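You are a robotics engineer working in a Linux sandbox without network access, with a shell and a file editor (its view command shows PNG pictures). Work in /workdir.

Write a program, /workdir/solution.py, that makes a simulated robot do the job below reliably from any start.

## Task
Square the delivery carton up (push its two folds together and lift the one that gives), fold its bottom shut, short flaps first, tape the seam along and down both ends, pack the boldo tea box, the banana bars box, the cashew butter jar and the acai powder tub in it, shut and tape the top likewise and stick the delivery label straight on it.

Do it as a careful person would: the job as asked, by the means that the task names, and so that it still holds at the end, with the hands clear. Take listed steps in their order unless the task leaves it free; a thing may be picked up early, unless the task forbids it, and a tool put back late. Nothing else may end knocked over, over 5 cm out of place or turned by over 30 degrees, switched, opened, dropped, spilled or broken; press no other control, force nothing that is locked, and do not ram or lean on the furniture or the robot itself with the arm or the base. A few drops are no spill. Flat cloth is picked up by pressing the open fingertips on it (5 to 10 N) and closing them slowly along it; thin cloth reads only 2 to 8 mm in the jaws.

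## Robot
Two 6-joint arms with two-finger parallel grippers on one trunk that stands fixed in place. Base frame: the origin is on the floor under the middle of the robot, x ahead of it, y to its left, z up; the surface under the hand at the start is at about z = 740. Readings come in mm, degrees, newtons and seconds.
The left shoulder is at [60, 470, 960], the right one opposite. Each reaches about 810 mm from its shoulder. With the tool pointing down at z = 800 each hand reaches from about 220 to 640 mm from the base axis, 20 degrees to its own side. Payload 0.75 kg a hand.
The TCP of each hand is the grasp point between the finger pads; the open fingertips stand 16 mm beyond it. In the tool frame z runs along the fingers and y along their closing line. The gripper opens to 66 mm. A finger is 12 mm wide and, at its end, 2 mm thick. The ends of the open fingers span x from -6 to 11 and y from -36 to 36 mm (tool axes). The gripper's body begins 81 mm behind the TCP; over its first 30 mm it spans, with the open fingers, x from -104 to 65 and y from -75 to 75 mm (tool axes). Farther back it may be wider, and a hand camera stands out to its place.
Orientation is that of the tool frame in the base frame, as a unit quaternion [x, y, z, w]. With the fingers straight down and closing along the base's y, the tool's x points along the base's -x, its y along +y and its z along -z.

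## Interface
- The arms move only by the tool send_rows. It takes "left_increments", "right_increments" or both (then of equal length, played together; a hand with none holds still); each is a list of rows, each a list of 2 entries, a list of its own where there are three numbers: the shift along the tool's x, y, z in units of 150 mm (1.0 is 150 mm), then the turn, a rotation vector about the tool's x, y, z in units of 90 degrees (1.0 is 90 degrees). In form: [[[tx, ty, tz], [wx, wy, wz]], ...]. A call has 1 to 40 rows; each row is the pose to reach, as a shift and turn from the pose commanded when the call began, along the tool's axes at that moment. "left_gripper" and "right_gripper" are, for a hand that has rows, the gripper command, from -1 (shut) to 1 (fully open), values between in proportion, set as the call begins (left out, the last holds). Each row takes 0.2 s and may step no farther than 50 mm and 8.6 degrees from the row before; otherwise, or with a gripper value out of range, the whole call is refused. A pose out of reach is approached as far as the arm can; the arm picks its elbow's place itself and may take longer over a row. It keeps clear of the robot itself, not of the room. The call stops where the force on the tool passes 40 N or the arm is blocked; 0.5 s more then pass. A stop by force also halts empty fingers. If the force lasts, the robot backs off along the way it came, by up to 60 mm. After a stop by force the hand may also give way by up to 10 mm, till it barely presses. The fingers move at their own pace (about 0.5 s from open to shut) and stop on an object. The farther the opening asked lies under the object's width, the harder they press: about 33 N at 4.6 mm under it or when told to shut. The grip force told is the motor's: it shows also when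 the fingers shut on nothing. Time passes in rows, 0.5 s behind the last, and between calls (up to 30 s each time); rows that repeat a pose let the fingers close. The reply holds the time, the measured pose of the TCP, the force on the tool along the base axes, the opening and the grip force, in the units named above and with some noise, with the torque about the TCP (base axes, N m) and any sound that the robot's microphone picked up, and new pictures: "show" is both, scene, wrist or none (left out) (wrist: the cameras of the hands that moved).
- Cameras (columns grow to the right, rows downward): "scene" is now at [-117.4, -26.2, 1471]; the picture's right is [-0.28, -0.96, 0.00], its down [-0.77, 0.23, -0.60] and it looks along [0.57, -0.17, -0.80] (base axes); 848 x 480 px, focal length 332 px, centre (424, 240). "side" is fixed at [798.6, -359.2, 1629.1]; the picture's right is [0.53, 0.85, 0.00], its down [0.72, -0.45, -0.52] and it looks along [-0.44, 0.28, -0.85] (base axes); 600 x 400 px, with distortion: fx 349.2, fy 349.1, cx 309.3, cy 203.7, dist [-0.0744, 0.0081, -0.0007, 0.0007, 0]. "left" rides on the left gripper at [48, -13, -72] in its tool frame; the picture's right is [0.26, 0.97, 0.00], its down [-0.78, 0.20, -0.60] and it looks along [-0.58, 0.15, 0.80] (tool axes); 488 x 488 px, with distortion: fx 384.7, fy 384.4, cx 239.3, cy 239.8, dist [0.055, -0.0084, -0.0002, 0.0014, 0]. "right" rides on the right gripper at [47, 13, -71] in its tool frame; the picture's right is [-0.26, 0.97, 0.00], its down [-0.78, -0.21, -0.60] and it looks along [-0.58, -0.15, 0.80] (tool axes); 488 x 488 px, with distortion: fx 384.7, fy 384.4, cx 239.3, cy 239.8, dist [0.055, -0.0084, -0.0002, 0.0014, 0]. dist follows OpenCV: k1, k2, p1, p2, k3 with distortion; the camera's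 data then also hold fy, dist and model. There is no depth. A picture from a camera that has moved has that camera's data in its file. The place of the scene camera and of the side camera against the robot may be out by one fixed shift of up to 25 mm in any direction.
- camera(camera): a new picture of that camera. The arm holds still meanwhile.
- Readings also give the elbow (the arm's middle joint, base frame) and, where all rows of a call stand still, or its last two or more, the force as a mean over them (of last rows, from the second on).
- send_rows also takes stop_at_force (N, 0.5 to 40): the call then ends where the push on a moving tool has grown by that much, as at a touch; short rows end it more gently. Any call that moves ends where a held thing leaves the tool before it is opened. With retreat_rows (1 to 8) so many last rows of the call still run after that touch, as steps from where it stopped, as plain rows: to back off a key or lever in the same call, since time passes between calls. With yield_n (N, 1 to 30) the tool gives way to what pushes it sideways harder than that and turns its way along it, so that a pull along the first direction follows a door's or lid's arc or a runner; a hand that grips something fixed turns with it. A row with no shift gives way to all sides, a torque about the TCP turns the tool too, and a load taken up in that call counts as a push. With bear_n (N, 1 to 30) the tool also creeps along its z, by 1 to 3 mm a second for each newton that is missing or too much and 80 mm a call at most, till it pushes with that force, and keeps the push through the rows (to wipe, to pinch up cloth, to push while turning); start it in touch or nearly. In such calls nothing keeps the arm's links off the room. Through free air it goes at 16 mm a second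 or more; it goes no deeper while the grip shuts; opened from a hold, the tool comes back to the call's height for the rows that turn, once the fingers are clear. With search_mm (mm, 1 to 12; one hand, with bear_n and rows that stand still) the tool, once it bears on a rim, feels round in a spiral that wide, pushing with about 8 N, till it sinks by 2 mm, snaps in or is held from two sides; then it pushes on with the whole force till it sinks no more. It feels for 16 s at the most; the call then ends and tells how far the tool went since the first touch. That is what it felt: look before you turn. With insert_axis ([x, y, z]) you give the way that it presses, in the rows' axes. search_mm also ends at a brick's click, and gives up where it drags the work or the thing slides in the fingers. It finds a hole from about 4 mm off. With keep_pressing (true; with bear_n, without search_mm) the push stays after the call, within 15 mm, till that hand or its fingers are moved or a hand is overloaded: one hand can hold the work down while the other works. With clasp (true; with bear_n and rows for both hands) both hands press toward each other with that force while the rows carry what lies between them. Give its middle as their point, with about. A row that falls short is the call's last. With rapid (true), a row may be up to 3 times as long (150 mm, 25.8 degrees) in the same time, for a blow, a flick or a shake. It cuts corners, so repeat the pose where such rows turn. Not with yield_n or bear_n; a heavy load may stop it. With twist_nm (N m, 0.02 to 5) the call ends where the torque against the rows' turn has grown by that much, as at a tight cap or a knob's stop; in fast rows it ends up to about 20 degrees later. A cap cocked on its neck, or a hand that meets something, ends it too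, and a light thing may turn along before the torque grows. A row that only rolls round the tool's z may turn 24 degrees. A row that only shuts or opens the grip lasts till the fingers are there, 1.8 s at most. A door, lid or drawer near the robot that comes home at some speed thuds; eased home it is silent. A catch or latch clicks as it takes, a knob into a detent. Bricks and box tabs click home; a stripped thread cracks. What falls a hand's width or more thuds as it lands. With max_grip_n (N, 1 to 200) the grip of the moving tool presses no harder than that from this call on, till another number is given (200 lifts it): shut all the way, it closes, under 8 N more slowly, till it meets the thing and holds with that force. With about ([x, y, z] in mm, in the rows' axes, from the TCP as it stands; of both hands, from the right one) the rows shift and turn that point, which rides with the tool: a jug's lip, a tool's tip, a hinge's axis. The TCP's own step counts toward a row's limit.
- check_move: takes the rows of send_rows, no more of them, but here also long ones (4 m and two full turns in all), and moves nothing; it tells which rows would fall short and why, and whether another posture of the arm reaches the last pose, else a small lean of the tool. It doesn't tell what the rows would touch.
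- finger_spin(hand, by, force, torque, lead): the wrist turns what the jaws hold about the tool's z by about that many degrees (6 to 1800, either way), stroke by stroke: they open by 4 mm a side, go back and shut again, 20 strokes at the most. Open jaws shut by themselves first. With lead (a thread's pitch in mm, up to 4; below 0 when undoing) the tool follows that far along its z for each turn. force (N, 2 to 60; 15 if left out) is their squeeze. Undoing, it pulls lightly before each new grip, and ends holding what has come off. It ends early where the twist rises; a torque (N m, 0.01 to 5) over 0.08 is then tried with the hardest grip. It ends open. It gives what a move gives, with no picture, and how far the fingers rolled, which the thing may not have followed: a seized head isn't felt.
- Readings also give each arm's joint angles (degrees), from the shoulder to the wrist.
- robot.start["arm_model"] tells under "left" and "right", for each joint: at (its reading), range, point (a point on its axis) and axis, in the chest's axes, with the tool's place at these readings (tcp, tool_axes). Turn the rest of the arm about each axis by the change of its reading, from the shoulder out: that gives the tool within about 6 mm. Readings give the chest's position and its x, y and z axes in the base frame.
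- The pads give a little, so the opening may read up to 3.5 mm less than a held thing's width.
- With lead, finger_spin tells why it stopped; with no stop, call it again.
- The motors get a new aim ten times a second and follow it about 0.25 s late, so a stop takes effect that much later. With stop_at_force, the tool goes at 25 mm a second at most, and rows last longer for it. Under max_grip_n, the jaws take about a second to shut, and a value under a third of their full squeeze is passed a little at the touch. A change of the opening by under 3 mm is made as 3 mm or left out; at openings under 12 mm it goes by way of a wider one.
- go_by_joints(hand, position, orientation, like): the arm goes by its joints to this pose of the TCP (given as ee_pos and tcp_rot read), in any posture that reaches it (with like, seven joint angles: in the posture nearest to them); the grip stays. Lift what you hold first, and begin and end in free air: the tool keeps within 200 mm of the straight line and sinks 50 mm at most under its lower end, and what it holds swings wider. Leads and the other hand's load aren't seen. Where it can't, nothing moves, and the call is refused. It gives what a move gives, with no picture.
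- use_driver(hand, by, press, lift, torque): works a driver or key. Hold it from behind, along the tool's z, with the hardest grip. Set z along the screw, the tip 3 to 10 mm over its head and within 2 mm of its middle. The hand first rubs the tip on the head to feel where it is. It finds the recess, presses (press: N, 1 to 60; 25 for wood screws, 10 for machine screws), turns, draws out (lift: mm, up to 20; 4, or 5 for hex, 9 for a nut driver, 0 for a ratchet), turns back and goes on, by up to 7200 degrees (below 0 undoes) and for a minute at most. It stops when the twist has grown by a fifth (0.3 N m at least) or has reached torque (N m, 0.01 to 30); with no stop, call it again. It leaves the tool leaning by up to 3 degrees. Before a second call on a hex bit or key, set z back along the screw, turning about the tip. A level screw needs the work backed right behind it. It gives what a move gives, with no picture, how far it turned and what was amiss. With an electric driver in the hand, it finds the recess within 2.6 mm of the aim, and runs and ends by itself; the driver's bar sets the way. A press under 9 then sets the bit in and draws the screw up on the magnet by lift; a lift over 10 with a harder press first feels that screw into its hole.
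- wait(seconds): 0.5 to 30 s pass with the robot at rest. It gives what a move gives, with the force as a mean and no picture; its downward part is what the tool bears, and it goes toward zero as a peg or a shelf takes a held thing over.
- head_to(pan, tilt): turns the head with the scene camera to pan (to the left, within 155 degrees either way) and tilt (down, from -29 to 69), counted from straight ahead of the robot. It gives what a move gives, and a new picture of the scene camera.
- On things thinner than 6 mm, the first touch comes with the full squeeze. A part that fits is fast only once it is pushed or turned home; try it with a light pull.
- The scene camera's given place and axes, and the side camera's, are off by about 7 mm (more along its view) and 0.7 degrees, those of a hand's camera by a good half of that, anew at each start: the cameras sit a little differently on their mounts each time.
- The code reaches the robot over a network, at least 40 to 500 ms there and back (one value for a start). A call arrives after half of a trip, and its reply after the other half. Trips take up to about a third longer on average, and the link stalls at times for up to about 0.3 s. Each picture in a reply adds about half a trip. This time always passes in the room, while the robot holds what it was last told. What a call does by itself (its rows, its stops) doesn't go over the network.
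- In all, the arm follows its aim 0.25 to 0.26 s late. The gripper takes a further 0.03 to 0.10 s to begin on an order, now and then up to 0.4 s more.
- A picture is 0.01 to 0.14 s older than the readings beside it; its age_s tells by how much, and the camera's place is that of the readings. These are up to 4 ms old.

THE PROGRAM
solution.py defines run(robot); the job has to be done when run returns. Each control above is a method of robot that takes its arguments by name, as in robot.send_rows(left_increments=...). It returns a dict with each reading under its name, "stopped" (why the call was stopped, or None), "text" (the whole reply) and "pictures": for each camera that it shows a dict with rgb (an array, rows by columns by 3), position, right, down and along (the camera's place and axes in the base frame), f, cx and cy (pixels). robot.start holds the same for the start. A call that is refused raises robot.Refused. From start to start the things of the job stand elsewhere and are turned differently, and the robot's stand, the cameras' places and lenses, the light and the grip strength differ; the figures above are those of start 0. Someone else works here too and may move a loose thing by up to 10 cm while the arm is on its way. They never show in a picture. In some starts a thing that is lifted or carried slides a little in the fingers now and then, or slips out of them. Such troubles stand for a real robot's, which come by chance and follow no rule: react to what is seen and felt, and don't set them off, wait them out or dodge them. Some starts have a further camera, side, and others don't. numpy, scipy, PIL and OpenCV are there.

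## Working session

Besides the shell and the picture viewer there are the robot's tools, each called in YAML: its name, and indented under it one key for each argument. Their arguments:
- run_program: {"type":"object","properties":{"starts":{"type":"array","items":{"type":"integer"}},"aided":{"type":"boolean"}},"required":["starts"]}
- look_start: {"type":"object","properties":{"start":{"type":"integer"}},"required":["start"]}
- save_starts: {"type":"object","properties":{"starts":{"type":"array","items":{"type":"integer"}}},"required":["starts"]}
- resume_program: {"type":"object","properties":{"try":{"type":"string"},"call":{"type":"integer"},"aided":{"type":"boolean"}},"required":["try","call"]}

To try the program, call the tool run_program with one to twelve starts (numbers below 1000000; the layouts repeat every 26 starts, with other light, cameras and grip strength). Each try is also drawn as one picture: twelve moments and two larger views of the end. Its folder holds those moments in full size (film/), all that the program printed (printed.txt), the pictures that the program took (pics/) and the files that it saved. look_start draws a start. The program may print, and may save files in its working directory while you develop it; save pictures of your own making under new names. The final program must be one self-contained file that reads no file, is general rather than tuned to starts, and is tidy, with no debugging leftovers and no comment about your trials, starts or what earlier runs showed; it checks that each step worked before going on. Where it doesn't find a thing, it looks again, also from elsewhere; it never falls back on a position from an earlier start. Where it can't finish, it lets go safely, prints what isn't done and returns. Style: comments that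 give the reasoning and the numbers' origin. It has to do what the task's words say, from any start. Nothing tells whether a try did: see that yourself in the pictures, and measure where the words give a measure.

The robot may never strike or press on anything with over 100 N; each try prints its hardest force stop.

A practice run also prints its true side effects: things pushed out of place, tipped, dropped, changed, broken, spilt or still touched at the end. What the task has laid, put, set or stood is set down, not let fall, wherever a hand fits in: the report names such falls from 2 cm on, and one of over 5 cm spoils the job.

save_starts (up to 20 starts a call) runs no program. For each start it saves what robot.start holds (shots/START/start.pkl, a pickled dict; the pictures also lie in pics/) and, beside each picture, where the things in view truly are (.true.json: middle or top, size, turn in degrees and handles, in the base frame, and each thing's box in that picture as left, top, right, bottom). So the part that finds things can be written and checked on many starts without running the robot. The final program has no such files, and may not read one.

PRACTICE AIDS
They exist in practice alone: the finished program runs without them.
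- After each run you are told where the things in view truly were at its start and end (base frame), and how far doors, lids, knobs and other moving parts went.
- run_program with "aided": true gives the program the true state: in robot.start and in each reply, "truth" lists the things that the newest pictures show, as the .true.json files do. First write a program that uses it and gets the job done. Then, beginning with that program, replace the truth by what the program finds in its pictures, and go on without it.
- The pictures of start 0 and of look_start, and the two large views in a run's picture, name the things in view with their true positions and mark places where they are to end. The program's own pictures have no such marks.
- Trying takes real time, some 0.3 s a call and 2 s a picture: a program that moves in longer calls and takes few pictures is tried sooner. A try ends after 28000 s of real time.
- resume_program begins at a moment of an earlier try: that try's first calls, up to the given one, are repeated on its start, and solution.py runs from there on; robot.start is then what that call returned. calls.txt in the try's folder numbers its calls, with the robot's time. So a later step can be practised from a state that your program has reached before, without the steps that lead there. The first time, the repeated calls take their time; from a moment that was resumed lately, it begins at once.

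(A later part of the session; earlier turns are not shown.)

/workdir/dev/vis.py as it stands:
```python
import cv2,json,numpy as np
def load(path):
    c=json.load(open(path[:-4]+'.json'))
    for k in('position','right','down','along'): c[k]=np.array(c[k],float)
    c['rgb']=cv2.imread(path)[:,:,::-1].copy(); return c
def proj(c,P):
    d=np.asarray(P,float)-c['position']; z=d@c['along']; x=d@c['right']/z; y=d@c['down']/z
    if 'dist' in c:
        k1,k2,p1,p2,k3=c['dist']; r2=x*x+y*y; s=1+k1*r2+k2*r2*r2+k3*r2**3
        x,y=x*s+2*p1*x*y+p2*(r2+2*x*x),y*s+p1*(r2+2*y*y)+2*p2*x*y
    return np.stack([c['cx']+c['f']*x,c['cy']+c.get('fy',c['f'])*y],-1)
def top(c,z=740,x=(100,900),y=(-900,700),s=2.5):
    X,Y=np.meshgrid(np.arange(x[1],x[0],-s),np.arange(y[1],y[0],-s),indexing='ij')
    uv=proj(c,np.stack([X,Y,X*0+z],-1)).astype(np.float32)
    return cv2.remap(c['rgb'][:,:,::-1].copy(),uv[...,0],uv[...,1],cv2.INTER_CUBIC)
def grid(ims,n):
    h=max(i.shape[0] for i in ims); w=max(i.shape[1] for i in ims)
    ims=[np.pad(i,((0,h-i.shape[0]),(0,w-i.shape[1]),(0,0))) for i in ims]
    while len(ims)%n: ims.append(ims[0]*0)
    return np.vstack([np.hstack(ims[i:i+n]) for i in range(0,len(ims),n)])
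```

```bash
cd /workdir && cat src/50_bench.py; cat src/20_rig.py
```

```text
# -------------------------------------------------------- seeing and handling
SURE = 0.3    # a match from which on a thing counts as seen
STRAY = 110.0  # how far someone may have moved a thing


def mark_step(thing):
    """A spacing that gives some hundred marks on a thing's edges."""
    return max(max(part.half) for part in thing.parts) / 10 + 2


class Bench(Room):
    """The robot at the table, with its cameras."""

    def __init__(self, robot):
        super().__init__(robot)
        self.errors = None
        self.whites = {}
        self.hidden = set()  # the things that did not show under the hand, but did once it had drawn back
        self.table = Thing("table", table_shape, (-20, 20), (6,))

    def shoot(self, camera):
        picture = self.call("camera", camera=camera)["pictures"][camera]
        return View(camera, picture, *({hand: read(hand) for hand in HANDS} for read in (self.read_joints, self.opening)))

    def develop(self, view):
        view.correct(self.errors)
        view.white = self.whites.get(view.name, view.white)
        for hand in HANDS:
            view.cover(arm_spheres(hand, view.joints[hand] + self.arms[hand].zero, view.openings[hand]))
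        return view

    def look(self, *cameras):
        return [self.develop(self.shoot(camera)) for camera in cameras]

    def calibrate(self):
        """Look at the table from many postures, and learn from that where the joints and cameras truly are."""
        # Till the things are found, the arms keep above the goods and short of the table's far half.
        unknown = Thing("unknown", lambda: [block((700, 0, 40), (1800, 3000, 80)), block((790, -150, 150), (400, 1000, 280))])
        unknown.state = vec(0, 0, TABLE, 0)
        self.things = [unknown]
        for hand in HANDS:
            self.arms[hand].q = self.joints(hand)
        for hand in HANDS:
            self.take_charge(hand)
        self.park(*HANDS)
        self.call("head_to", pan=-10, tilt=48)
        views = []
        for hand in HANDS:
            for q in TOUR[hand]:
                self.travel(Stand(hand, vec(*q)))
                views.append(self.shoot(hand))
            self.park(hand)
        views.insert(0, self.shoot("scene"))
        self.errors, _ = calibrate(views)
        for hand, arm in self.arms.items():
            arm.q, arm.zero = arm.q - arm.zero + self.errors[hand][:6], self.errors[hand][:6]
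        self.things = []
        ahead = cells_round((520, -130), (150, 550), 10) @ np.eye(2, 3) + TABLE * Z
        tones = [look_up(view.tones, view.project(ahead))[view.shows(ahead)] for view in map(self.develop, views)]
        for camera in DOUBT:  # the brighter half of what lies ahead is bare table
            seen = np.vstack([some for some, view in zip(tones, views) if view.name == camera])
            self.whites[camera] = np.median(seen[seen[:, 0] >= np.median(seen[:, 0])], 0)
        return list(map(self.develop, views))

    def take_charge(self, hand):
        """Rows count from the pose last commanded; a small joint move makes that a known one."""
        self.swing(hand, self.joints(hand) - vec(0, 2, 1, 0, 0, 0))

    def screens(self, thing):
        """The parts that may hide a thing."""
        carried = [placed(self.load(hand), self.pose(hand)) for hand in self.held if self.held[hand][0] is not thing]
        return sum(carried, self.obstacles((thing, "table")))

    def refit(self, thing, views, starts=None, rise=0):
        """Correct a thing's state, from the best of some guesses, if it does show there. Rise: its height's doubt."""
        others, step = self.screens(thing), mark_step(thing)
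        doubt = np.r_[6, 6, rise, 4 * (np.ptp(thing.yaws) > 1), thing.loose]
        found = []
        for start in starts or [thing.state]:
            state = fit(thing.at, start, doubt, views, others, step)
            edges, colour = match(views, thing.at(state), others, step)[0], paint(views[0], thing.at(state))[0]
            stayed = start is thing.state  # then plain edges will do, for an arm's shadow changes the colours
            if edges >= SURE and colour >= 0.2 or stayed and edges >= 1.5 * SURE:
                found.append((edges + 0.5 * colour + 0.04 * stayed, state))
        if found:
            thing.state = max(found, key=lambda one: one[0])[1]
        return bool(found)

    def search(self, thing, view, cells=None, yaws=None, more=()):
        """Seek a thing in a view at some places, else all over the table, within a range of yaws; more views help to fit it."""
        parts = thing.at(thing.state * np.r_[0, 0, 1, 0, np.ones(len(thing.loose))])
        if cells is None:
            cells = cells_round(self.table.parts[0].middle[:2], (480, 720), 8)
            free = gaps_to(np.c_[cells, np.full(len(cells), self.top + 30)], self.screens(thing)) > 5
            cells = cells[free & (self.inside_table(cells) > -20)]
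            core = min((part for part in parts if part.colour not in (None, "white")),
                       key=lambda part: (not part.round, norm(part.middle[:2])))
            spots = cells[np.argsort(-paint(view, [core], (cells - core.middle[:2]) @ np.eye(2, 3)))[:1500]]
            cells = cells[cdist(cells, spots).min(1) <= norm(core.middle[:2]) + 1]
        reach = max(norm(part.middle[:2]) + max(part.half) for part in parts)
        yaws = np.arange(*(yaws or thing.yaws), atan2(14, reach))
        guesses = [sweep(thing.at, np.r_[thing.state[:4], angles], view, self.screens(thing), 2 * mark_step(thing), cells, yaws)
                   for angles in dict.fromkeys([tuple(thing.state[4:]), *thing.guesses])]
        return self.refit(thing, [view, *more], [thing.state, *guesses[0], *(some[0] for some in guesses[1:] if some)])

    def scan(self, thing, views, index, values):
        """Set one of a thing's measures to that of some values at which it matches best."""
        others, step = self.screens(thing), mark_step(thing)
        thing.state = max((np.r_[thing.state[:index], value, thing.state[index + 1:]] for value in values),
                          key=lambda state: match(views, thing.at(state), others, step)[0])

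    def find_table(self, view):
        """Its far edge and its ends give its place; its near edge is where the picture darkens most toward the robot."""
        table, depths = self.table, np.arange(620, 820, 2)
        for guess in sweep(table.at, vec(0, 0, TABLE, 0, 720), view, self.screens(table), 100,
                           cells_round((1000, -180), (160, 280), 10), np.arange(*table.yaws, 1.0)):
            lines = guess[:3] + (np.linspace(-600 * Y, 600 * Y, 80) - depths[:, None, None] * X) @ rot_z(guess[3]).T
            bright = look_up(view.tones, view.project(lines))[..., 0]
            drops = np.clip(bright[:-6] - bright[6:], -1, 1).mean(1)
            table.state = np.r_[guess[:4], depths[3 + drops.argmax()]]
            if self.refit(table, [view]):
                return
        raise Trouble("the table's edges do not show")

    def inside_table(self, points):
        """How far inside the table's edges points lie."""
        top, = self.table.parts
        return (top.half[:2] - np.abs((points[..., :2] - top.middle[:2]) @ top.axes[:2, :2])).min(-1)

    def follow(self, thing, within=24, hands=()):
        """See where a thing has got to, with the head's camera and those of some hands; tells how far off it was."""
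        view, *more = self.look("scene", *hands)
        before = thing.state
        yaws = before[3] + np.clip(thing.yaws - np.mean(thing.yaws), -min(30, within / 2), min(30, within / 2))
        if not self.search(thing, view, cells_round(before[:2], within, 4 + within / 60), tuple(yaws), more):
            raise Trouble(f"the {thing.name} is not where it should be")
        return norm(thing.state[:2] - before[:2]) + abs(thing.state[3] - before[3])

    def confirm(self, thing, hands=()):
        """Make sure that no one has moved a thing since it was last seen, unless the hand has proved to hide it."""
        off = possible(self.follow, thing, STRAY, hands)
        if off is None and thing not in self.hidden:
            self.hidden.add(thing)
            raise Trouble(f"the {thing.name} does not show")
        self.hidden.discard(thing)
        if off and off > 12:
            raise Trouble(f"the {thing.name} has been moved")

    def watch(self, hand, eyes, target):
        """A picture of a place by a hand's camera, from one of some points."""
        picture = self.robot.start["pictures"][hand]
        p, R = vec(*self.robot.start[hand + "_ee_pos"]), Rotation.from_quat(self.robot.start[hand + "_tcp_rot"]).as_matrix()
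        mount = inverse(compose(inverse((p, R)), (vec(*picture["position"]), tool(picture["along"], R[:, 1]))))
        poses = [compose((eye, tool(target - eye, Y + 0.01 * X) @ rot_z(roll)), mount)
                 for eye in eyes for roll in range(0, 360, 30)]
        self.travel(self.choose(hand, (dict(over=leg(pose)) for pose in poses), least=ROOMY, enough=ROOMY))
        return self.look(hand)[0]

    def find(self, *things):
        """Seek things with the arms out of the way; where the head's camera fails, the hands' look from above."""
        self.park(*(hand for hand in HANDS if not self.arms[hand].push.any()))
        view, = self.look("scene")
        lost = [thing for thing in things if not self.refit(thing, [view]) or thing.loose]
        self.things = [thing for thing in self.things if thing not in lost]
        for hand, y in ((None, 0), ("left", 250), ("left", 0), ("right", -250), ("right", -550)):
            if hand and lost and not self.arms[hand].push.any():
                eyes = [vec(x, (y + SHOULDER[hand][1]) / 2, 1200) for x in (380, 300)]
                view = self.watch(hand, eyes, vec(480, y, self.top))
                self.park(hand)
            for thing in list(lost):
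                if self.search(thing, view):
                    lost.remove(thing)
                    self.things.append(thing)
        self.things += lost
        self.hidden -= set(lost)
        if lost:
            raise Trouble("not to be found: " + ", ".join(thing.name for thing in lost))

    def reach(self, *ways):
        """Travel to where ways begin, and look once more from there before the hands close in."""
        thing, hands = ways[0].thing, [way.hand for way in ways]
        self.travel(*ways)
        self.settle(*hands)
        self.confirm(thing, hands)
        self.do("over", *ways)
        self.settle(*hands)

    def take(self, way, width, force, kg):
        """Grip a way's thing and lift it."""
        hand, thing = way.hand, way.thing
        self.reach(way)
        self.do("down", way)
        self.grip(rows=6, force=force, **{hand: 0})
        if abs(self.opening(hand) - width) > 7:
            raise Trouble(f"the fingers missed the {thing.name}")
        self.things.remove(thing)
        self.held[hand] = thing, inverse(way.legs["down"].poses[-1])
        self.arms[hand].load = kg
        self.do("up", way)

    def let_go(self, hand, opening):
        thing, grip = self.held.pop(hand)
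        p, R = compose(self.pose(hand), grip)
        thing.state = np.r_[p[:2], thing.state[2], atan2(R[1, 0], R[0, 0]), thing.state[4:]]
        self.things.append(thing)
        self.arms[hand].load = 0.0
        self.grip(**{hand: opening})

    def set_down(self, way):
        self.travel(Stand(way.hand, way.start))
        self.settle(way.hand)
        self.do("down", way)
        self.let_go(way.hand, way.opening)
        self.do("up", way)

    def put_back(self, hand, opening):
        thing, grip = self.held[hand]
        poses = [compose((thing.state[:3] + Z, rot_z(thing.state[3] + yaw)), inverse(grip)) for yaw in ASKEW]
        self.set_down(self.choose(hand, (put_legs(pose, 75) for pose in poses), None, opening, ("table",), least=0))

    def withdraw(self):
        """After a trouble: let go of the carton, draw the hands back, and note what has dropped out of them."""
        for hand in HANDS:
            arm = self.arms[hand]
            if arm.load and self.opening(hand) < 9:
                self.let_go(hand, 30)
            elif hand not in self.held and self.opening(hand) < 9:
                self.grip(**{hand: 20})
            (p, R), gap = arm.aim, self.gauge(hand)
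            if gap(arm.q) < ROOMY:
                back = 0 if hand in self.held else -R[:, 2]
                for way in ([40 * back + 10 * Z, 80 * back + 30 * Z], [30 * back + 10 * Z, 80 * Z], [80 * Z], [30 * Z]):
                    if possible(self.move, {hand: [(p + by, R) for by in way]}, 20):
                        break
            if norm(self.miss(hand)) > ASTRAY / 2:
                self.take_charge(hand)


# -------------------------------------------------------------------- motion
# How the soft joints miss their aim, fitted to aimed and read joint angles:
# degrees per N m of weight, and the lag by friction, which grows with the
# weight at the shoulder.
SAG = vec(0, 0.16, 0.08, 0.65, 0.27, 0)
LAG = vec(0.14, 0.14, 0.42, 0.25, 0.28, 0.2)
LAG_PER_NM = vec(0, 0.095, 0, 0, 0, 0)
GIVE = vec(0.45, 0.13, 0.13, 0.4, 0.6, 0)  # degrees per N m, from pressing on a table
ROW_MM, ROW_DEG, ROW_JOINT = 45.0, 7.6, 14.0  # a row's limits, less room for that correction
WIDE = 66.0
ASTRAY = 25.0  # in free air no hand misses its aim by that much, unless the robot has dropped its command


def split_rows(start, rows):
    """Rows, each a pose for every hand, with more put in where a step is too long."""
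    split = [start]
    for row in rows:
        legs = list(zip(split[-1], row))
        parts = 1 + int(max(max(norm(b[0] - a[0]) / 49.5, norm(turn_of(a[1].T @ b[1])) / 8.4) for a, b in legs))
        split += [[between(a, b, (k + 1) / parts) for a, b in legs] for k in range(parts)]
    return split[1:]


def giving(hand, q, push):
    """The degrees by which the joints give way under a push of the tool."""
    (p, _), axes, points = chain(hand, q)
    return GIVE * (np.cross(p - points, push) * axes).sum(1) / 1000


class Arm:
    """One arm's aim, and the command that brings the soft joints there."""

    def __init__(self, hand):
        self.hand = hand
        self.zero = np.zeros(6)  # true joint angles less their readings
        self.way = np.zeros(6)   # which way each joint last moved
        self.trim = np.zeros(6)  # what settling has added to the aim
        self.load = 0.0          # kg in the hand
        self.push = np.zeros(3)  # N that the tool is to press with
        self.q = None            # the joint angles aimed at
        self.sent = None         # the pose that the robot holds as commanded

    @property
    def aim(self):
        return forward(self.hand, self.q)

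    def command(self, q):
        self.way = np.clip(self.way + (q - self.q) / 0.2, -1, 1)
        self.trim = self.trim * np.exp(-np.abs(q - self.q).max() / 60)  # it holds for one posture only
        self.q = q
        torques = weight_torques(self.hand, q, self.load)
        lag = (LAG + LAG_PER_NM * np.abs(torques)) * self.way
        return q + self.trim - self.zero - SAG * torques + lag + giving(self.hand, q, self.push)


class Rig:
    """The robot, moved by true poses in the base frame."""

    def __init__(self, robot):
        self.robot = robot
        self.now = robot.start
        self.arms = {hand: Arm(hand) for hand in HANDS}
        self.heard = []

    def call(self, name, **arguments):
        reply = getattr(self.robot, name)(**arguments)
        if "time_s" in reply:
            self.now = reply
        for line in re.findall(r"heard: (.*)", reply["text"]):
            self.heard += re.findall(r"\w+", line)
        return reply

    def read_joints(self, hand):
        return np.delete(vec(*self.now[hand + "_joint angles"]), 2)

    def read_pose(self, hand):
        return vec(*self.now[hand + "_ee_pos"]), Rotation.from_quat(self.now[hand + "_tcp_rot"]).as_matrix()

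    def joints(self, hand):
        return self.read_joints(hand) + self.arms[hand].zero

    def pose(self, hand):
        """Where the TCP truly is. The read pose is finer than the rounded joint angles."""
        (p, R), (p0, R0) = forward(hand, self.joints(hand)), forward(hand, self.read_joints(hand))
        read = self.read_pose(hand)
        return read[0] + p - p0, R @ R0.T @ read[1]

    def miss(self, hand):
        return self.pose(hand)[0] - self.arms[hand].aim[0]

    def opening(self, hand):
        return self.now[hand + "_opening"]

    def swing(self, hand, q):
        """Go to a posture by the robot's own joint move, which also crosses a straight wrist."""
        arm = self.arms[hand]
        if arm.q is None:
            arm.q = self.joints(hand)
        before = arm.q, arm.way, arm.trim
        arm.trim, arm.push = np.zeros(6), np.zeros(3)
        command = arm.command(q)
        p, R = forward(hand, command)
        try:
            reply = self.call("go_by_joints", hand=hand, position=p.tolist(),
                              orientation=Rotation.from_matrix(R).as_quat().tolist(),
                              like=np.insert(command, 2, 0).tolist())
        except self.robot.Refused as why:
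            arm.q, arm.way, arm.trim = before
            raise Trouble(f"the {hand} arm refuses a joint move: {why}")
        arm.sent = p, R
        if reply["stopped"]:
            self.lose_track(reply["stopped"])

    def lose_track(self, why):
        """After a stop the robot takes the measured poses as the commanded ones."""
        for hand, arm in self.arms.items():
            arm.q, arm.sent, arm.trim = self.joints(hand), self.read_pose(hand), np.zeros(6)
        raise Trouble(f"a move was stopped: {why}")

    def play(self, tracks, grip=None, push=None, **options):
        """Send tracks of joint angles, a row each. By hand: grip, openings in mm; push, forces in N."""
        for hand in tracks:
            self.arms[hand].push = (push or {}).get(hand, np.zeros(3))
        rows = [[forward(hand, self.arms[hand].command(q)) for hand, q in zip(tracks, step)]
                for step in zip(*tracks.values())]
        for _ in range(len(rows) // 20 + 8):
            rows = split_rows([self.arms[hand].sent for hand in tracks], rows)
            arguments = {key: value for key, value in options.items() if key != "show" or len(rows) <= 40}
            for hand, poses in zip(tracks, zip(*rows[:40])):
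                p0, R0 = self.arms[hand].sent
                arguments[hand + "_increments"] = [
                    [(R0.T @ (p - p0) / 150).tolist(), (turn_of(R0.T @ R) / 90).tolist()] for p, R in poses]
                if grip and hand in grip:
                    arguments[hand + "_gripper"] = float(2 * grip[hand] / WIDE - 1)
            try:
                reply, done = self.call("send_rows", **arguments), 40
            except self.robot.Refused as why:
                for hand in tracks:
                    self.arms[hand].q = self.joints(hand)
                raise Trouble(f"a move was refused: {why}")
            for hand, pose in zip(tracks, rows[:40][-1]):
                self.arms[hand].sent = self.read_pose(hand) if reply["stopped"] else pose
            # A board that touches both open fingers counts as held, and the call ends when it leaves one.
            loss = re.search(r"row (\d+) \((\w+) hand\): the held thing left", reply["stopped"] or "")
            if loss and not self.arms[loss[2]].load:
                done = max(0, int(loss[1]) - 2)
            elif reply["stopped"] or "out of reach" in reply["text"]:
                self.lose_track(reply["stopped"] or "a row fell short")
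            rows = rows[done:]
            if not rows:
                return reply
        self.lose_track("something keeps catching in the fingers")

    def tracks(self, ways, pace=ROW_MM, start=None):
        """Joint angles along straight lines through each hand's poses, the hands in step."""
        q = {hand: (start or {}).get(hand, self.arms[hand].q) for hand in ways}
        tracks = {hand: [] for hand in ways}
        for leg in range(len(next(iter(ways.values())))):
            ends = {hand: (forward(hand, q[hand]), ways[hand][leg]) for hand in ways}
            rows = max(max(norm(b[0] - a[0]) / pace, norm(turn_of(a[1].T @ b[1])) / ROW_DEG)
                       for a, b in ends.values())
            step = 1 / max(1, np.ceil(rows - 1e-6))
            done = 0.0
            while done < 1 - 1e-6:
                # Near a straight wrist the forearm spins fast, so the row is cut down.
                for share in (1, 0.5, 0.25, 0.12):
                    t = min(1.0, done + step * share)
                    new = {hand: posture(hand, between(*ends[hand], t), q[hand][4]) for hand in ways}
                    if all(new[hand] is not None and np.abs(new[hand] - q[hand]).max() < ROW_JOINT
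                           for hand in ways):
                        break
                else:
                    raise Trouble("out of reach: " + ", ".join(
                        f"{hand} {ends[hand][1][0].round()} from {q[hand].round()}" for hand in ways))
                q, done = new, t
                for hand in ways:
                    tracks[hand].append(q[hand])
        return tracks

    def move(self, ways, pace=ROW_MM, grip=None, push=None):
        """Move each hand through its list of poses; pace is in mm a row."""
        return self.play(self.tracks(ways, pace), grip, push)

    def grip(self, rows=3, force=200, **openings):
        """Set openings. The rows give a late gripper time: 0.5 s to begin and 0.5 s to shut."""
        return self.play({hand: [self.arms[hand].q] * rows for hand in openings}, openings, max_grip_n=force)

    def settle(self, *hands, within=1.5):
        """Correct what the joints still miss their aim by. Only for a hand in free air."""
        for _ in range(2):
            off = [hand for hand in hands if norm(self.miss(hand)) > within]
            if not off:
                return
            if max(norm(self.miss(hand)) for hand in off) > ASTRAY:
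                raise Trouble("an arm is not where it was sent")
            for hand in off:
                arm = self.arms[hand]
                error = np.clip(arm.q - self.joints(hand), -1.5, 1.5)
                error[np.abs(error) < 0.12] = 0
                arm.trim = arm.trim + error
                arm.way = np.where(error != 0, np.sign(error), arm.way)
            self.play({hand: [self.arms[hand].q] for hand in off})
```

```bash
cd /workdir && cat dev/tol.py; cat dev/e.py; cat dry.py; cat sm; ls runs | tail -15
```

```text
from tr import *
class F: start=None
def load(n,k):
    j=Job(F); thaw(j,pickle.load(open(f'/tmp/dry/{n}/ck{k}.pkl','rb'))[2],True); j.things=[t for t in j.things if t not in j.berths]; return j
def tape(j):
    c=j.carton; j.plan("left", hold_shut_ways(), c, WIDE, (c, "right")); c.state[4:8]=90; j.things.remove(j.gun); j.held['right']=j.gun,inverse(GUN_GRASP)
    w=j.choose("right", [tape_legs(inverse(GUN_GRASP), c.state[2])], c, 22, (c, "left", "stand"), least=-10); return '%d'%j.judge(w,j.gauge('right',22,(c,'left','stand')))[0]
def over(j):
    def stop(*a): raise KeyError
    j.make_room=stop; j.steer=lambda *a:None
    try: j.turn_over()
    except KeyError: return 'ok'
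for n in sys.argv[1:]:
  for k,f in((4,tape),(5,over),(11,tape)):
    o=[]
    for d in [(0,0,0),(30,0,0),(-30,0,0),(0,30,0),(0,-30,0),(0,0,10),(0,0,-10)]:
        j=load(n,k); j.carton.state[[0,1,3]]+=d; o.append(possible(f,j))
    print(n,k,o)
import sys; sys.path.insert(0,'/workdir/dev')
def sub(f,a,b):
    f='/workdir/src/'+f; s=open(f).read(); assert s.count(a)==1,(f,a,s.count(a)); open(f,'w').write(s.replace(a,b))
def cut(f,a,z,b):
    f='/workdir/src/'+f; s=open(f).read(); assert s.count(a)==1,(f,a,s.count(a)); i=s.index(a); k=s.index(z,i); open(f,'w').write(s[:i]+b+s[k:])
W,J,B,R,G,S,F,T='45_ways.py','60_job.py','50_bench.py','25_room.py','20_rig.py','30_sight.py','35_fit.py','40_things.py'
#!/usr/bin/env python3
"""dry.py start..: runs solution.py on an ideal fake robot with perception stubbed; logs in /tmp/dry/N/log.txt"""
import os; os.environ['OMP_NUM_THREADS']=os.environ['OPENBLAS_NUM_THREADS']='1'
import sys,pickle,json,glob,shutil,numpy as np
def one(s):
    G={'__name__':'sol','DRY':True}; exec(compile(open(os.environ.get('SOL','/workdir/solution.py')).read(),'/workdir/solution.py','exec'),G)
    d=f'/tmp/dry/{s}'; shutil.rmtree(d,True); os.makedirs(d); os.chdir(d); L=pickle.load(open(f'/workdir/data/layout{s}.pkl','rb'))
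    class Fake:
        class Refused(Exception): pass
        def __init__(self): self.start=pickle.load(open(f'/workdir/shots/{s}/start.pkl','rb')); self.t=0; self.o={h:66 for h in G['HANDS']}
        def __getattr__(self,name):
            def f(**a):
                r=dict(self.start,truth=[],text='',stopped=None); rig=G['RIG'][0]
                self.t+=.8+.2*len(a.get('left_increments') or a.get('right_increments') or [])+a.get('seconds',0)
                for h in G['HANDS']:
                    q=rig.arms[h].q-rig.arms[h].zero; p,R=G['forward'](h,q)
                    if h+'_gripper' in a:
                        w=[getattr(t,'size',[0,20 if t is rig.gun else 3.5])[1] for t in rig.things if G['gaps_to'](p[None],t.parts)[0]<4]
                        self.o[h]=max([33*(a[h+'_gripper']+1)]+w)
                    r[h+'_opening']=self.o[h]; r[h+'_gripper_force']=22+s%2*11; r[h+'_ee_pos']=p; r[h+'_tcp_rot']=G['Rotation'].from_matrix(R).as_quat(); r[h+'_joint angles']=np.insert(q,2,0)
                r['time_s']=self.t; return r
            return f
    exec(open('/workdir/dev/stubs.py').read(),dict(G,G=G,L=L))
    G['run'](Fake()); T=open('log.txt').read().split('\n'); k=[i for i,l in enumerate(T) if l.startswith('==')][-1]
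    return f'{s}: {T[k]} shifts {sum("SHIFT" in l for l in T)} | '+'\n'.join(l for l in T[k:] if l.startswith(('  EXC','  WHY','    {','    [','END','PRINT')))
if __name__=='__main__':
    from multiprocessing import Pool
    S=list(map(int,sys.argv[1:])) or range(26)
    seen=set()
    for r in (Pool(2,maxtasksperchild=1).imap(one,S) if len(S)>1 else map(one,S)):
        L=r.split('\n'); key=L[0].split('|')[1]
        print(r if key not in seen or 'EXC' not in key else L[0].split('|')[0]+'(same) '+key[-60:],flush=True); seen.add(key)
#!/bin/sh
# sm RUN : stage / trouble summary of each start of a run
for d in /workdir/runs/$1_*; do echo "--- $(basename $d): $(grep '^==' $d/log.txt | awk '{printf "%s ", $2}') $(grep '^END' $d/log.txt)"
awk '/^==/{s=$2} /^  #/{c=$1} /EXC|PRINT|WATCHDOG/{print s, c, $0}' $d/log.txt | sed "s/<run_path>.//; s/ < go:.*//; s/EXC Trouble: //; s/:[0-9]* </ </g" | cut -c1-${W:-190} | head -${N:-4}; done
086_start17
086_start2
086_start22
087_start26
087_start27
087_start29
087_start30
087_start32
087_start33
087_start34
087_start36
087_start38
087_start39
087_start45
087_start46
```

```bash
cd /workdir && cat dev/tr.py; cat dev/dbg.py; ls runs/087_start36; N=8 ./sm 087
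```

```text
"""reading a try's trace"""
from pv import *
DRY=True; exec(open('/workdir/dev/dbg.py').read().split('def freeze')[1].split('def trace_back')[0].join(['import io\ndef freeze','']))
def I(v): return str(np.round(v).astype(int).tolist()).replace(' ','')
class Try:
    def __init__(s,name):
        if isinstance(name,int): name=sorted(glob.glob(f'/workdir/runs/*_start{name}'))[-1]
        s.d=d=name if '/' in name else '/workdir/runs/'+name; s.R=[]; f=open(d+'/trace.pkl','rb')
        while f.peek(1): s.R.append(pickle.load(f))
        s.cal=next((r[2:] for r in s.R if r[1]=='cal'),None)
    def of(s,kind): return [(r[0],)+r[2:] for r in s.R if r[1]==kind]
    def job(s,call=1e9):
        """the job as at the last refit/grip up to a call"""
        class F: start=None
        j=Job(F); thaw(j,[r for r in s.R if r[1] in('refit','grip') and r[0]<=call][-1][-1],True); return j
    def view(s,id,j=None):
        _,cam,q,o=[r for r in s.of('view') if r[0]==id][0]; ids=[r[0] for r in s.of('view') if r[1]==cam]; f=sorted(glob.glob(f'{s.d}/pics/*_{cam}.png'),key=lambda f:int(f.split('/')[-1].split('_')[0]))[ids.index(id)-len(ids)-(cam=='scene')][:-4]; c=json.load(open(f+'.json')); c['rgb']=cv2.imread(f+'.png')[:,:,::-1].copy()
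        v=View(cam,c,q,o); v.id=id; return (j or s.job()).develop(v)
    def truth(s,call=1e9):
        T={}
        for c,t in s.of('truth'):
            if c<=call: T.update(t)
        return T
    def read(s,call): return [r for r in s.of('read') if r[0]<=call][-1][2]
def show(ims,n=4):
    cv2.imwrite('/workdir/v/a.png',grid(ims,min(n,len(ims))))
if os.path.exists('/workdir/v/a.png'): os.remove('/workdir/v/a.png')


# ================= development only
import os,pickle,signal,sys,threading,time,base64,zlib,traceback,io
np.set_printoptions(precision=1, suppress=True, linewidth=170)
DRY=globals().get('DRY',False); T0=time.time(); CALLS=[0]; RIG=[]; TRUTH={}; FRESH={}
def watchdog(seconds):
    def bite():
        threading.Event().wait(seconds); log('WATCHDOG'); os._exit(3)
    threading.Thread(target=bite,daemon=True).start(); signal.alarm(int(seconds)+30)
def log(*a):
    with open('log.txt','a') as f: _print(*a,file=f)
_print=print
def print(*a): log('PRINT',*a)
def dump(*a):
    if not DRY:
        with open('trace.pkl','ab') as f: pickle.dump((CALLS[0],)+a,f)
def I(v): return str(np.round(v).astype(int).tolist()).replace(' ','')
def tsum():
    T={n.replace('delivery carton','C').strip():t for n,t in FRESH.items()}; s=''
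    if 'C' in T: s+='C%s y%d t%d '%(I(T['C']['centre']),T['C']['yaw'],T['C']['tilt'])
    for w in('left','right'):
        if 'C %s wall'%w in T: s+='W%d '%(T['C %s wall'%w]['now']); break
    for e in('bottom','top'):
        a=[(str(int(T['C %s %s flap'%(w,e)]['now'])) if 'C %s %s flap'%(w,e) in T else '?') for w in('left','right','front','back')]
        if set(a)-{'?','0'}: s+=e[0].upper()+':'+','.join(a)+' '
    return s
def patch(cls):
    def deco(f):
        old=getattr(cls,f.__name__); setattr(cls,f.__name__,lambda self,*a,**k:f(old,self,*a,**k))
    return deco
class Dev:
  @patch(Rig)
  def call(old,self,name,**a):
    try: r=old(self,name,**a)
    except self.robot.Refused as e: log('  ! refused',name,str(e)[:300]); raise
    CALLS[0]+=1
    odd=[l for l in r['text'].split('\n') if l and not l.startswith(('left_','right_','time_s','chest','head pan','taken','left joints allow','right joints allow'))]
    if odd or r['stopped']: log('  !',CALLS[0],name,odd,r['stopped'])
    if r.get('truth'):
        FRESH.clear(); FRESH.update({t['name']:t for t in r['truth']}); TRUTH.update(FRESH); dump('truth',dict(FRESH))
    if 'time_s' in r: dump('read',r['time_s'],{h:dict(q=self.arms[h].q,pose=self.pose(h),F=r[h+'_ft_force'],M=r[h+'_moment'],o=self.opening(h)) for h in HANDS})
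    return r
  @patch(Bench)
  def shoot(old,self,camera):
    v=old(self,camera); v.id=CALLS[0]; dump('view',camera,v.joints,v.openings); return v
  @patch(Bench)
  def calibrate(old,self):
    r=old(self); dump('cal',self.errors,self.whites); log('  zeros',[a.zero for a in self.arms.values()]); return r
  @patch(Bench)
  def refit(old,self,thing,views,*a,**k):
    dump('refit',thing.name,[v.id for v in views],freeze(self)); s=thing.state.copy(); ok=old(self,thing,views,*a,**k)
    dump('fitted',thing.name,thing.state.copy(),ok)
    if not DRY: log('    see',thing.name,[v.id for v in views][:3],'%.2f'%match(views,thing.parts,self.screens(thing),mark_step(thing))[0],I(thing.state),'d'+I(thing.state-s) if ok else 'NO')
    return ok
  @patch(Job)
  def check_gun(old,self,hand='right'):
    g=self.held[hand][1]; dump('grip',hand,freeze(self)); r=old(self); d=compose(inverse(g),self.held[hand][1]); log('    grip',d[0],turn_of(d[1])); return r
  @patch(Room)
  def do(old,self,names,*ways):
    for n in names.split():
        old(self,n,*ways); FRESH.clear()
        if SNAP and not DRY and n not in('over','near'): self.shoot('scene')
        if not DRY: log('  #%d t%.0f %s'%(CALLS[0],self.now['time_s'],n),*['%s m%s F%s o%.0f'%(w.hand[0].upper(),I(w.frame[1].T@self.miss(w.hand)),I(w.frame[1].T@self.now[w.hand+'_ft_force']),self.opening(w.hand)) for w in ways],tsum())
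  @patch(Room)
  def route(old,self,hand,goal,opening,slack=0):
    if slack: log('    SLACK',hand,slack)
    return old(self,hand,goal,opening,slack)
  @patch(Room)
  def choose(old,self,hand,ways,thing=None,opening=None,skip=(),**k):
    seen=[]; t=time.time()
    def spy():
        for w in ways: seen.append(w); yield w
    try: w=old(self,hand,spy(),thing,opening,skip,**k)
    except Trouble:
        LAST[:]=self,hand,seen,thing,thing and thing.state.copy(),opening,skip; raise
    log('    chose',hand[0].upper(),list(w.legs)[1:3],[i for i,v in enumerate(seen) if v is w.legs],'gap %.0f'%self.judge(w,self.gauge(hand,opening,skip))[0],I(w.start)); return w
LAST=[]
def why():
    self,hand,ways,thing,state,opening,skip=LAST; g=self.gauge(hand,opening,skip)
    if thing: thing.state=state
    W=[w for legs in ways for b in(1,-1) for w in [Way(hand,legs,thing,opening,b)] if all(posture(hand,p,b) is not None for p in w.poses())]
    J=[self.judge(w,g)[0] for w in W]; log('  WHY',hand,ways and list(ways[0]),len(W),'reachable of',len(ways),np.round(sorted(J)[-6:]))
    if J and max(J)>-1e9:
        w=W[int(np.argmax(J))]; S=self.swept(w); log('    [',*[n+I([g(posture(hand,p,w.bend)) for p in w.poses(n)]) for n in w.legs])
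        log('   ',{n:round(v) for n,v in [(t.name,gap_between(S,t.parts)) for t in self.things if t not in skip]+[('table',gap_between(S,self.obstacles()[:1])),('stand',gap_between(S,STAND))]+[(h,gap_of_spheres(S,self.body(h)(self.arms[h].q))) for h in HANDS if h!=hand] if v<12})
    elif ways:
        w=Way(hand,ways[0],thing)
        for b in(1,-1): log('   ',[(n,round(norm(p[0]-p[1][:,2]*HAND-SHOULDER[hand]))) if posture(hand,p,b) is None else I(posture(hand,p,b)[3:]) for n in w.legs for p in w.poses(n)])
def freeze(job):
    things={t.name:t for t in [job.table,job.carton,job.gun,job.feeder,job.leaflet,job.label,job.hanging_label,*job.berths]}
    class P(pickle.Pickler):
        def persistent_id(s,o):
            if isinstance(o,Thing): return 'T'+o.name
            if callable(o) and globals().get(getattr(o,'__name__',None)) is o and getattr(o,'__module__',None)==__name__: return 'G'+o.__name__
    f=io.BytesIO()
    P(f).dump(({k:v for k,v in vars(job).items() if k not in('robot','now','berths','dice')},{n:{k:v for k,v in vars(t).items() if getattr(v,'__name__','')!='<lambda>'} for n,t in things.items()},{k:v for k,v in job.now.items() if k.startswith(HANDS)}))
    return f.getvalue()
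def thaw(job,b,now=False):
    things={t.name:t for t in [job.table,job.carton,job.gun,job.feeder,job.leaflet,job.label,job.hanging_label,*job.berths]}
    class U(pickle.Unpickler):
        def persistent_load(s,i): return things.get(i[1:],job.table) if i[0]=='T' else globals()[i[1:]]
    a,b,c=U(io.BytesIO(b)).load(); vars(job).update(a)
    for n,d in b.items(): vars(things[n]).update(d)
    if now: job.now=c
def trace_back():
    L=traceback.format_exc(chain=False).splitlines(); log('  EXC',L[-1][:300],'<',' < '.join(l.split(', in ')[-1]+':'+l.split('line ')[1].split(',')[0] for l in L[::-1] if l.startswith('  File') and 'lambda' not in l))
    if 'no room or reach' in L[-1] and LAST: why()
class Done(BaseException): pass
class Dev2:
  @patch(Job)
  def recover(old,job):
    if DRY or globals().get('ONCE'): raise Done
    log('  RECOVER')
    try: old(job)
    except Exception: trace_back(); raise
  @patch(Job)
  def stages(old,job):
    RIG[:]=[job]; first=0
    if 'RESUME' in globals():
        first,CALLS[0],b=min(map(pickle.loads,pickle.loads(zlib.decompress(base64.b64decode(RESUME)))),key=lambda c:thaw(job,c[2],True) or sum(norm(vec(*job.now[h+'_joint angles'])-job.robot.start[h+'_joint angles']) for h in HANDS))
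        thaw(job,b); job.now=job.robot.start
    def wrapped(k,name,stage):
        def go():
            if k>=UPTO: raise Done
            log('== %d %s #%d t%.0f real %.0f'%(k,name,CALLS[0],job.now['time_s'],time.time()-T0))
            if not os.path.exists('ck%d.pkl'%k): pickle.dump((k,CALLS[0],freeze(job)),open('ck%d.pkl'%k,'wb'))
            try: stage()
            except Exception: trace_back(); raise
        return name,go
    return [wrapped(k,*s) for k,s in enumerate(old(job))][first:]
_run=run
def run(robot):
    watchdog(LIMIT)
    try: _run(robot)
    except Done: pass
    except Trouble: pass
    except Exception: trace_back()
    log('END #%d t%.0f real %.0f'%(CALLS[0],RIG[0].now['time_s'],time.time()-T0))
    open('end.pkl','wb').write(freeze(RIG[0]))
    if not DRY:
        for c in('scene','left','right'): RIG[0].shoot(c)
        robot.head_to(pan=150,tilt=0)
calls.txt
ck0.pkl
ck1.pkl
ck10.pkl
ck11.pkl
ck12.pkl
ck2.pkl
ck3.pkl
ck4.pkl
ck5.pkl
ck6.pkl
ck7.pkl
ck8.pkl
ck9.pkl
end.pkl
film
film.png
log.txt
pics
printed.txt
solution.py
trace.pkl
--- 087_start26: 0 1 1 2 3 4 5 6 7 8 9 10 11 12  END #651 t1455 real 2961
1 #100   a move was stopped: stopped in row 2 (right hand): the force on the tool passed its limit at 40 N (the readings are from after the stop); the commanded pose is now the measured one 
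--- 087_start27: 0 1 2 3 4 5 6 6 7 8 9 10 11 12  END #675 t1226 real 2693
6 #352   the boldo tea box has been moved < confirm < reach < take < pack:2379
--- 087_start29: 0 1 2 3 4 5 6 6 6 6 6 6 6  END #488 t963 real 1945
6 #351   not to be found: boldo tea box < find < shift < bring < pack:2376
6 #351   the boldo tea box does not show < confirm < reach < take < pack:2379
6 #351   the boldo tea box does not show < confirm < reach < take < pack:2379
6 #351   the boldo tea box does not show < confirm < reach < take < pack:2379
6 #351   the boldo tea box does not show < confirm < reach < take < pack:2379
6 #351   the boldo tea box does not show < confirm < reach < take < pack:2379
6 #351   the boldo tea box does not show < confirm < reach < take < pack:2379
6 #351 PRINT Gave up, as the boldo tea box does not show. Not done: pack the boldo tea box; pack the banana bars box; pack the cashew butter jar; pack the acai powder tub; shut the top; tape
--- 087_start30: 0 1 1 2 3 4 5 6 7 8 9 10 11 12  END #684 t1306 real 2809
1 #142   a move was stopped: stopped in row 2 (right hand): the force on the tool passed its limit at 40 N (the readings are from after the stop); the commanded pose is now the measured one 
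--- 087_start32: 0 1 2 3 4 5 6 7 8 9 10 11 12  END #647 t1148 real 2522
--- 087_start33: 0 1 1 2 3 4 5 6 7 8 9 10 11 12  END #660 t1251 real 2685
1 #68   the banana bars box has been moved < confirm < reach < take < shift < aside < <genexpr> < make_room < drag < square:2012
--- 087_start34: 0 1 2 3 4 5 6 7 8 9 10 11 12  END #628 t1175 real 2608
--- 087_start36: 0 1 2 3 4 5 6 7 8 9 10 10 10 10 10 10 10 11 12  END #777 t1358 real 2946
10 #489   the left hand has no room or reach for its next move < choose < choose < fold_short_flaps < shut:2152
10 #519   the left hand has no room or reach for its next move < choose < choose < fold_short_flaps < shut:2152
10 #541   the left hand has no room or reach for its next move < choose < choose < fold_short_flaps < shut:2152
10 #568   the left hand has no room or reach for its next move < choose < choose < fold_short_flaps < shut:2152
10 #594   the left hand has no room or reach for its next move < choose < choose < fold_short_flaps < shut:2152
10 #620   the left hand has no room or reach for its next move < choose < choose < fold_short_flaps < shut:2152
--- 087_start38: 0 1 1 2 3 4 5 6 7 8 8 9 10 11 12  END #661 t1461 real 3012
1    the banana bars box has been moved < confirm < reach < take < shift < aside < <genexpr> < make_room < drag < square:2012
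8 #422   a move was stopped: stopped in row 7 (right hand): the held thing left the tool; the commanded pose is now the measured one < lose_track < play < travel < reach < pack:2381
--- 087_start39: 0 1 2 3 4 5 6 7 8 9 10 11 12  END #659 t1174 real 2545
--- 087_start45: 0 1 2 3 4 4 5 6 6 6 6 6 6 6  END #296 t605 real 1515
4 #223   a move was stopped: stopped in row 5 (right hand): the held thing left the tool; the commanded pose is now the measured one < lose_track < play < move < do < do < set_down < put_gun
6 #287   the left hand has no room or reach for its next move < choose < choose < plan < pack:2377
6 #287   the left hand has no room or reach for its next move < choose < choose < plan < pack:2377
6 #287   the left hand has no room or reach for its next move < choose < choose < plan < pack:2377
6 #287   the left hand has no room or reach for its next move < choose < choose < plan < pack:2377
6 #287   the left hand has no room or reach for its next move < choose < choose < plan < pack:2377
6 #287   the left hand has no room or reach for its next move < choose < choose < plan < pack:2377
6 #287   the left hand has no room or reach for its next move < choose < choose < plan < pack:2377
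--- 087_start46: 0 1 2 3 4 5 6 6 7 8 9 10 11 12  END #615 t1320 real 2805
6 #262   the boldo tea box has been moved < confirm < reach < take < shift < bring < pack:2376
```

```bash
cd /workdir && cat dev/stubs.py; head -30 dev/pv.py; grep -n "WHY" -A3 runs/087_start36/log.txt | head -12; grep -h "^== 3\|^== 10" -B3 runs/087_*/log.txt | grep "see carton" | cut -c1-100
```

```text
class V: id=0
def calibrate(self):
    for h in HANDS: self.arms[h].q=self.joints(h); self.arms[h].sent=self.read_pose(h)
    self.park(*HANDS); return [V]
def search(self,thing,view,cells=None,yaws=None,more=()):
    if not thing.state[:2].any(): thing.state=np.r_[L[thing.name],thing.state[len(L[thing.name]):]]
    return True
def find_table(self,v): self.table.state=L['table']
Bench.calibrate=calibrate; Bench.search=search; Bench.find_table=find_table
Bench.look=lambda self,*c:[V]*len(c); Bench.refit=lambda *a,**k:True; Bench.scan=lambda *a,**k:None
Job.check_gun=lambda *a:None; Job.strip_shows=lambda *a:True
def sc(self): self.carton.state[4]=88; return True
Job.see_corner=sc
_roll=Job.roll; Job.roll=lambda *a:_roll(*a) or True
Job.break_open=lambda self,l,r:self.do('squeeze start',l,r) or True
_sd=Bench.set_down
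def set_down(self,way): t=self.held[way.hand][0]; s=t.state; _sd(self,way); t is self.gun or log('SHIFT',way.hand,t.name,I(s),I(t.state))
Bench.set_down=set_down
G['paint']=lambda *a:[1]
Job.see_strip=lambda *a:None
import glob,pickle,time,sys,json,os
for f in sorted(glob.glob('/workdir/src/*.py')): exec(compile(open(f).read(),f,'exec'))
np.set_printoptions(precision=1,suppress=True,linewidth=170)
from vis import grid
def tour(d):
    E=pickle.load(open(d+'/err.pkl','rb')); V=[]; T={}
    for n,c,q,t in pickle.load(open(d+'/tour.pkl','rb')):
        c['rgb']=cv2.imdecode(c['rgb'],1); V.append(View(n,c,q).correct(E)); T.update({k['name']:k for k in t})
    return V,T
def crop(v,P,size=300,marks=(),pad=12):
    uv=v.project(np.array(P)); c=(uv.min(0)+uv.max(0))/2; k=size/(np.ptp(uv,axis=0).max()+pad*2); M=np.array([[k,0,size/2-k*c[0]],[0,k,size/2-k*c[1]]])
    a=cv2.warpAffine(np.ascontiguousarray(v.rgb[:,:,::-1]),M,(size,size),flags=cv2.INTER_CUBIC)
    for p in uv: cv2.circle(a,tuple(np.int32((M@[*p,1])*16)),14,(255,0,255),-1,cv2.LINE_AA,4)
    return a
def overlay(v,partsets,k=1,box=None,others=()):
    a=cv2.resize(np.ascontiguousarray(v.rgb[:,:,::-1]),None,fx=k,fy=k,interpolation=cv2.INTER_CUBIC); allp=[]
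    for parts,c in zip(partsets,[(255,0,255),(0,200,0),(255,128,0),(0,0,255)]*9):
        P=seen_marks(v,parts,list(others),max(3,max(max(p.half) for p in parts)/25))[2]
        if len(P): allp.append(v.project(P))
        for p in v.project(P): cv2.circle(a,tuple(np.int32(((p+.5)*k-.5)*16)),10,c,-1,cv2.LINE_AA,4)
    if box:
        P=np.vstack(allp) if allp else np.array([[0,0],v.rgb.shape[1::-1]]); c=(P.min(0)+P.max(0))/2*k; s=box/(np.ptp(P,axis=0).max()*k*1.25+20)
        a=cv2.warpAffine(a,np.array([[s,0,box/2-s*c[0]],[0,s,box/2-s*c[1]]]),(box,box),flags=cv2.INTER_AREA)
    return a
380:  WHY left ['over', 'pinch', 'turn', 'back', 'away'] 8 reachable of 6 [-3. -3.  2.  2.  2.  2.]
381-    [ over[50] pinch[54] turn[51,46,41,33,2] back[37,44] away[37]
382-    {'stand': 2}
383-  RECOVER
--
407:  WHY left ['over', 'pinch', 'turn', 'back', 'away'] 8 reachable of 6 [-3. -3.  2.  2.  2.  2.]
408-    [ over[51] pinch[54] turn[51,46,41,33,2] back[37,44] away[38]
409-    {'stand': 2}
410-  RECOVER
--
434:  WHY left ['over', 'pinch', 'turn', 'back', 'away'] 8 reachable of 6 [-3. -3.  2.  2.  2.  2.]
435-    [ over[52] pinch[54] turn[51,46,41,33,2] back[37,44] away[39]
    see carton [154] 0.52 [432,-128,914,-25,0,0,-2,-1,0] d[2,7,0,2,0,0,-2,-1,0]
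    see carton [479] 0.49 [423,-277,842,-28,1,-1,-1,0,90] d[1,0,0,0,0,-1,0,0,0]
    see carton [186] 0.53 [432,-132,920,-25,0,-1,-2,-2,0] d[2,3,0,2,0,-1,-2,-2,0]
    see carton [509] 0.45 [422,-277,847,-27,0,0,-1,0,90] d[0,0,0,0,0,0,0,0,0]
    see carton [144] 0.52 [433,-126,919,-25,0,0,-1,-3,0] d[3,9,0,2,0,0,-1,-3,0]
    see carton [206] 0.48 [435,-129,916,-26,2,0,1,-1,0] d[5,6,0,1,2,0,1,-1,0]
    see carton [524] 0.44 [427,-280,843,-27,5,-1,-3,0,90] d[0,0,0,0,0,-1,0,0,0]
    see carton [158] 0.48 [430,-124,919,-25,1,0,-2,-2,0] d[0,11,0,2,1,0,-2,-2,0]
    see carton [481] 0.46 [423,-275,846,-27,-2,-1,1,0,90] d[-1,0,0,0,0,0,0,0,0]
    see carton [178] 0.50 [436,-131,919,-26,-1,0,0,-3,0] d[6,4,0,1,-1,0,0,-3,0]
    see carton [488] 0.48 [425,-280,846,-27,-1,-1,0,-1,90] d[0,0,0,0,0,0,0,0,0]
    see carton [156] 0.52 [435,-127,917,-25,1,-1,-1,-1,0] d[5,8,0,2,1,-1,-1,-1,0]
    see carton [463] 0.51 [433,-280,844,-26,1,0,-1,1,90] d[0,0,0,0,0,0,0,0,0]
    see carton [152] 0.55 [473,-128,913,-24,1,2,-2,-3,0] d[3,7,0,3,1,2,-2,-3,0]
    see carton [454] 0.54 [465,-281,841,-27,3,1,-1,0,90] d[0,0,0,0,0,0,0,0,0]
    see carton [493] 0.58 [467,-140,841,-28,50,1,53,0,90] d[0,0,0,0,-1,0,1,0,0]
    see carton [523] 0.58 [467,-140,841,-28,52,1,52,0,90] d[0,0,0,0,0,0,0,0,0]
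    see carton [545] 0.57 [466,-140,841,-28,53,1,52,0,90] d[0,0,0,0,-1,0,1,0,0]
    see carton [572] 0.58 [467,-140,841,-28,55,1,53,0,90] d[0,0,0,0,0,0,1,0,0]
    see carton [598] 0.58 [467,-140,841,-28,56,1,53,0,90] d[0,0,0,0,0,1,1,0,0]
    see carton [624] 0.58 [467,-140,841,-28,57,1,53,0,90] d[0,0,0,0,1,0,1,0,0]
    see carton [156] 0.53 [428,-128,918,-25,-1,-1,0,-2,0] d[-2,7,0,2,-1,-1,0,-2,0]
    see carton [493] 0.49 [424,-279,846,-27,-2,0,2,0,90] d[0,0,0,0,-1,-1,0,0,0]
    see carton [177] 0.51 [430,-126,916,-25,0,0,1,-3,0] d[0,9,0,2,0,0,1,-3,0]
    see carton [492] 0.48 [425,-277,843,-27,2,0,-2,0,90] d[0,0,0,0,0,-1,0,0,0]
    see carton [119] 0.53 [432,-127,915,-25,0,0,-1,-2,0] d[2,8,0,2,0,0,-1,-2,0]
    see carton [115] 0.50 [491,-127,917,-26,1,0,0,-2,0] d[6,8,0,1,1,0,0,-2,0]
    see carton [447] 0.49 [490,-277,845,-27,0,0,-1,0,90] d[0,0,0,0,0,0,0,0,0]
```

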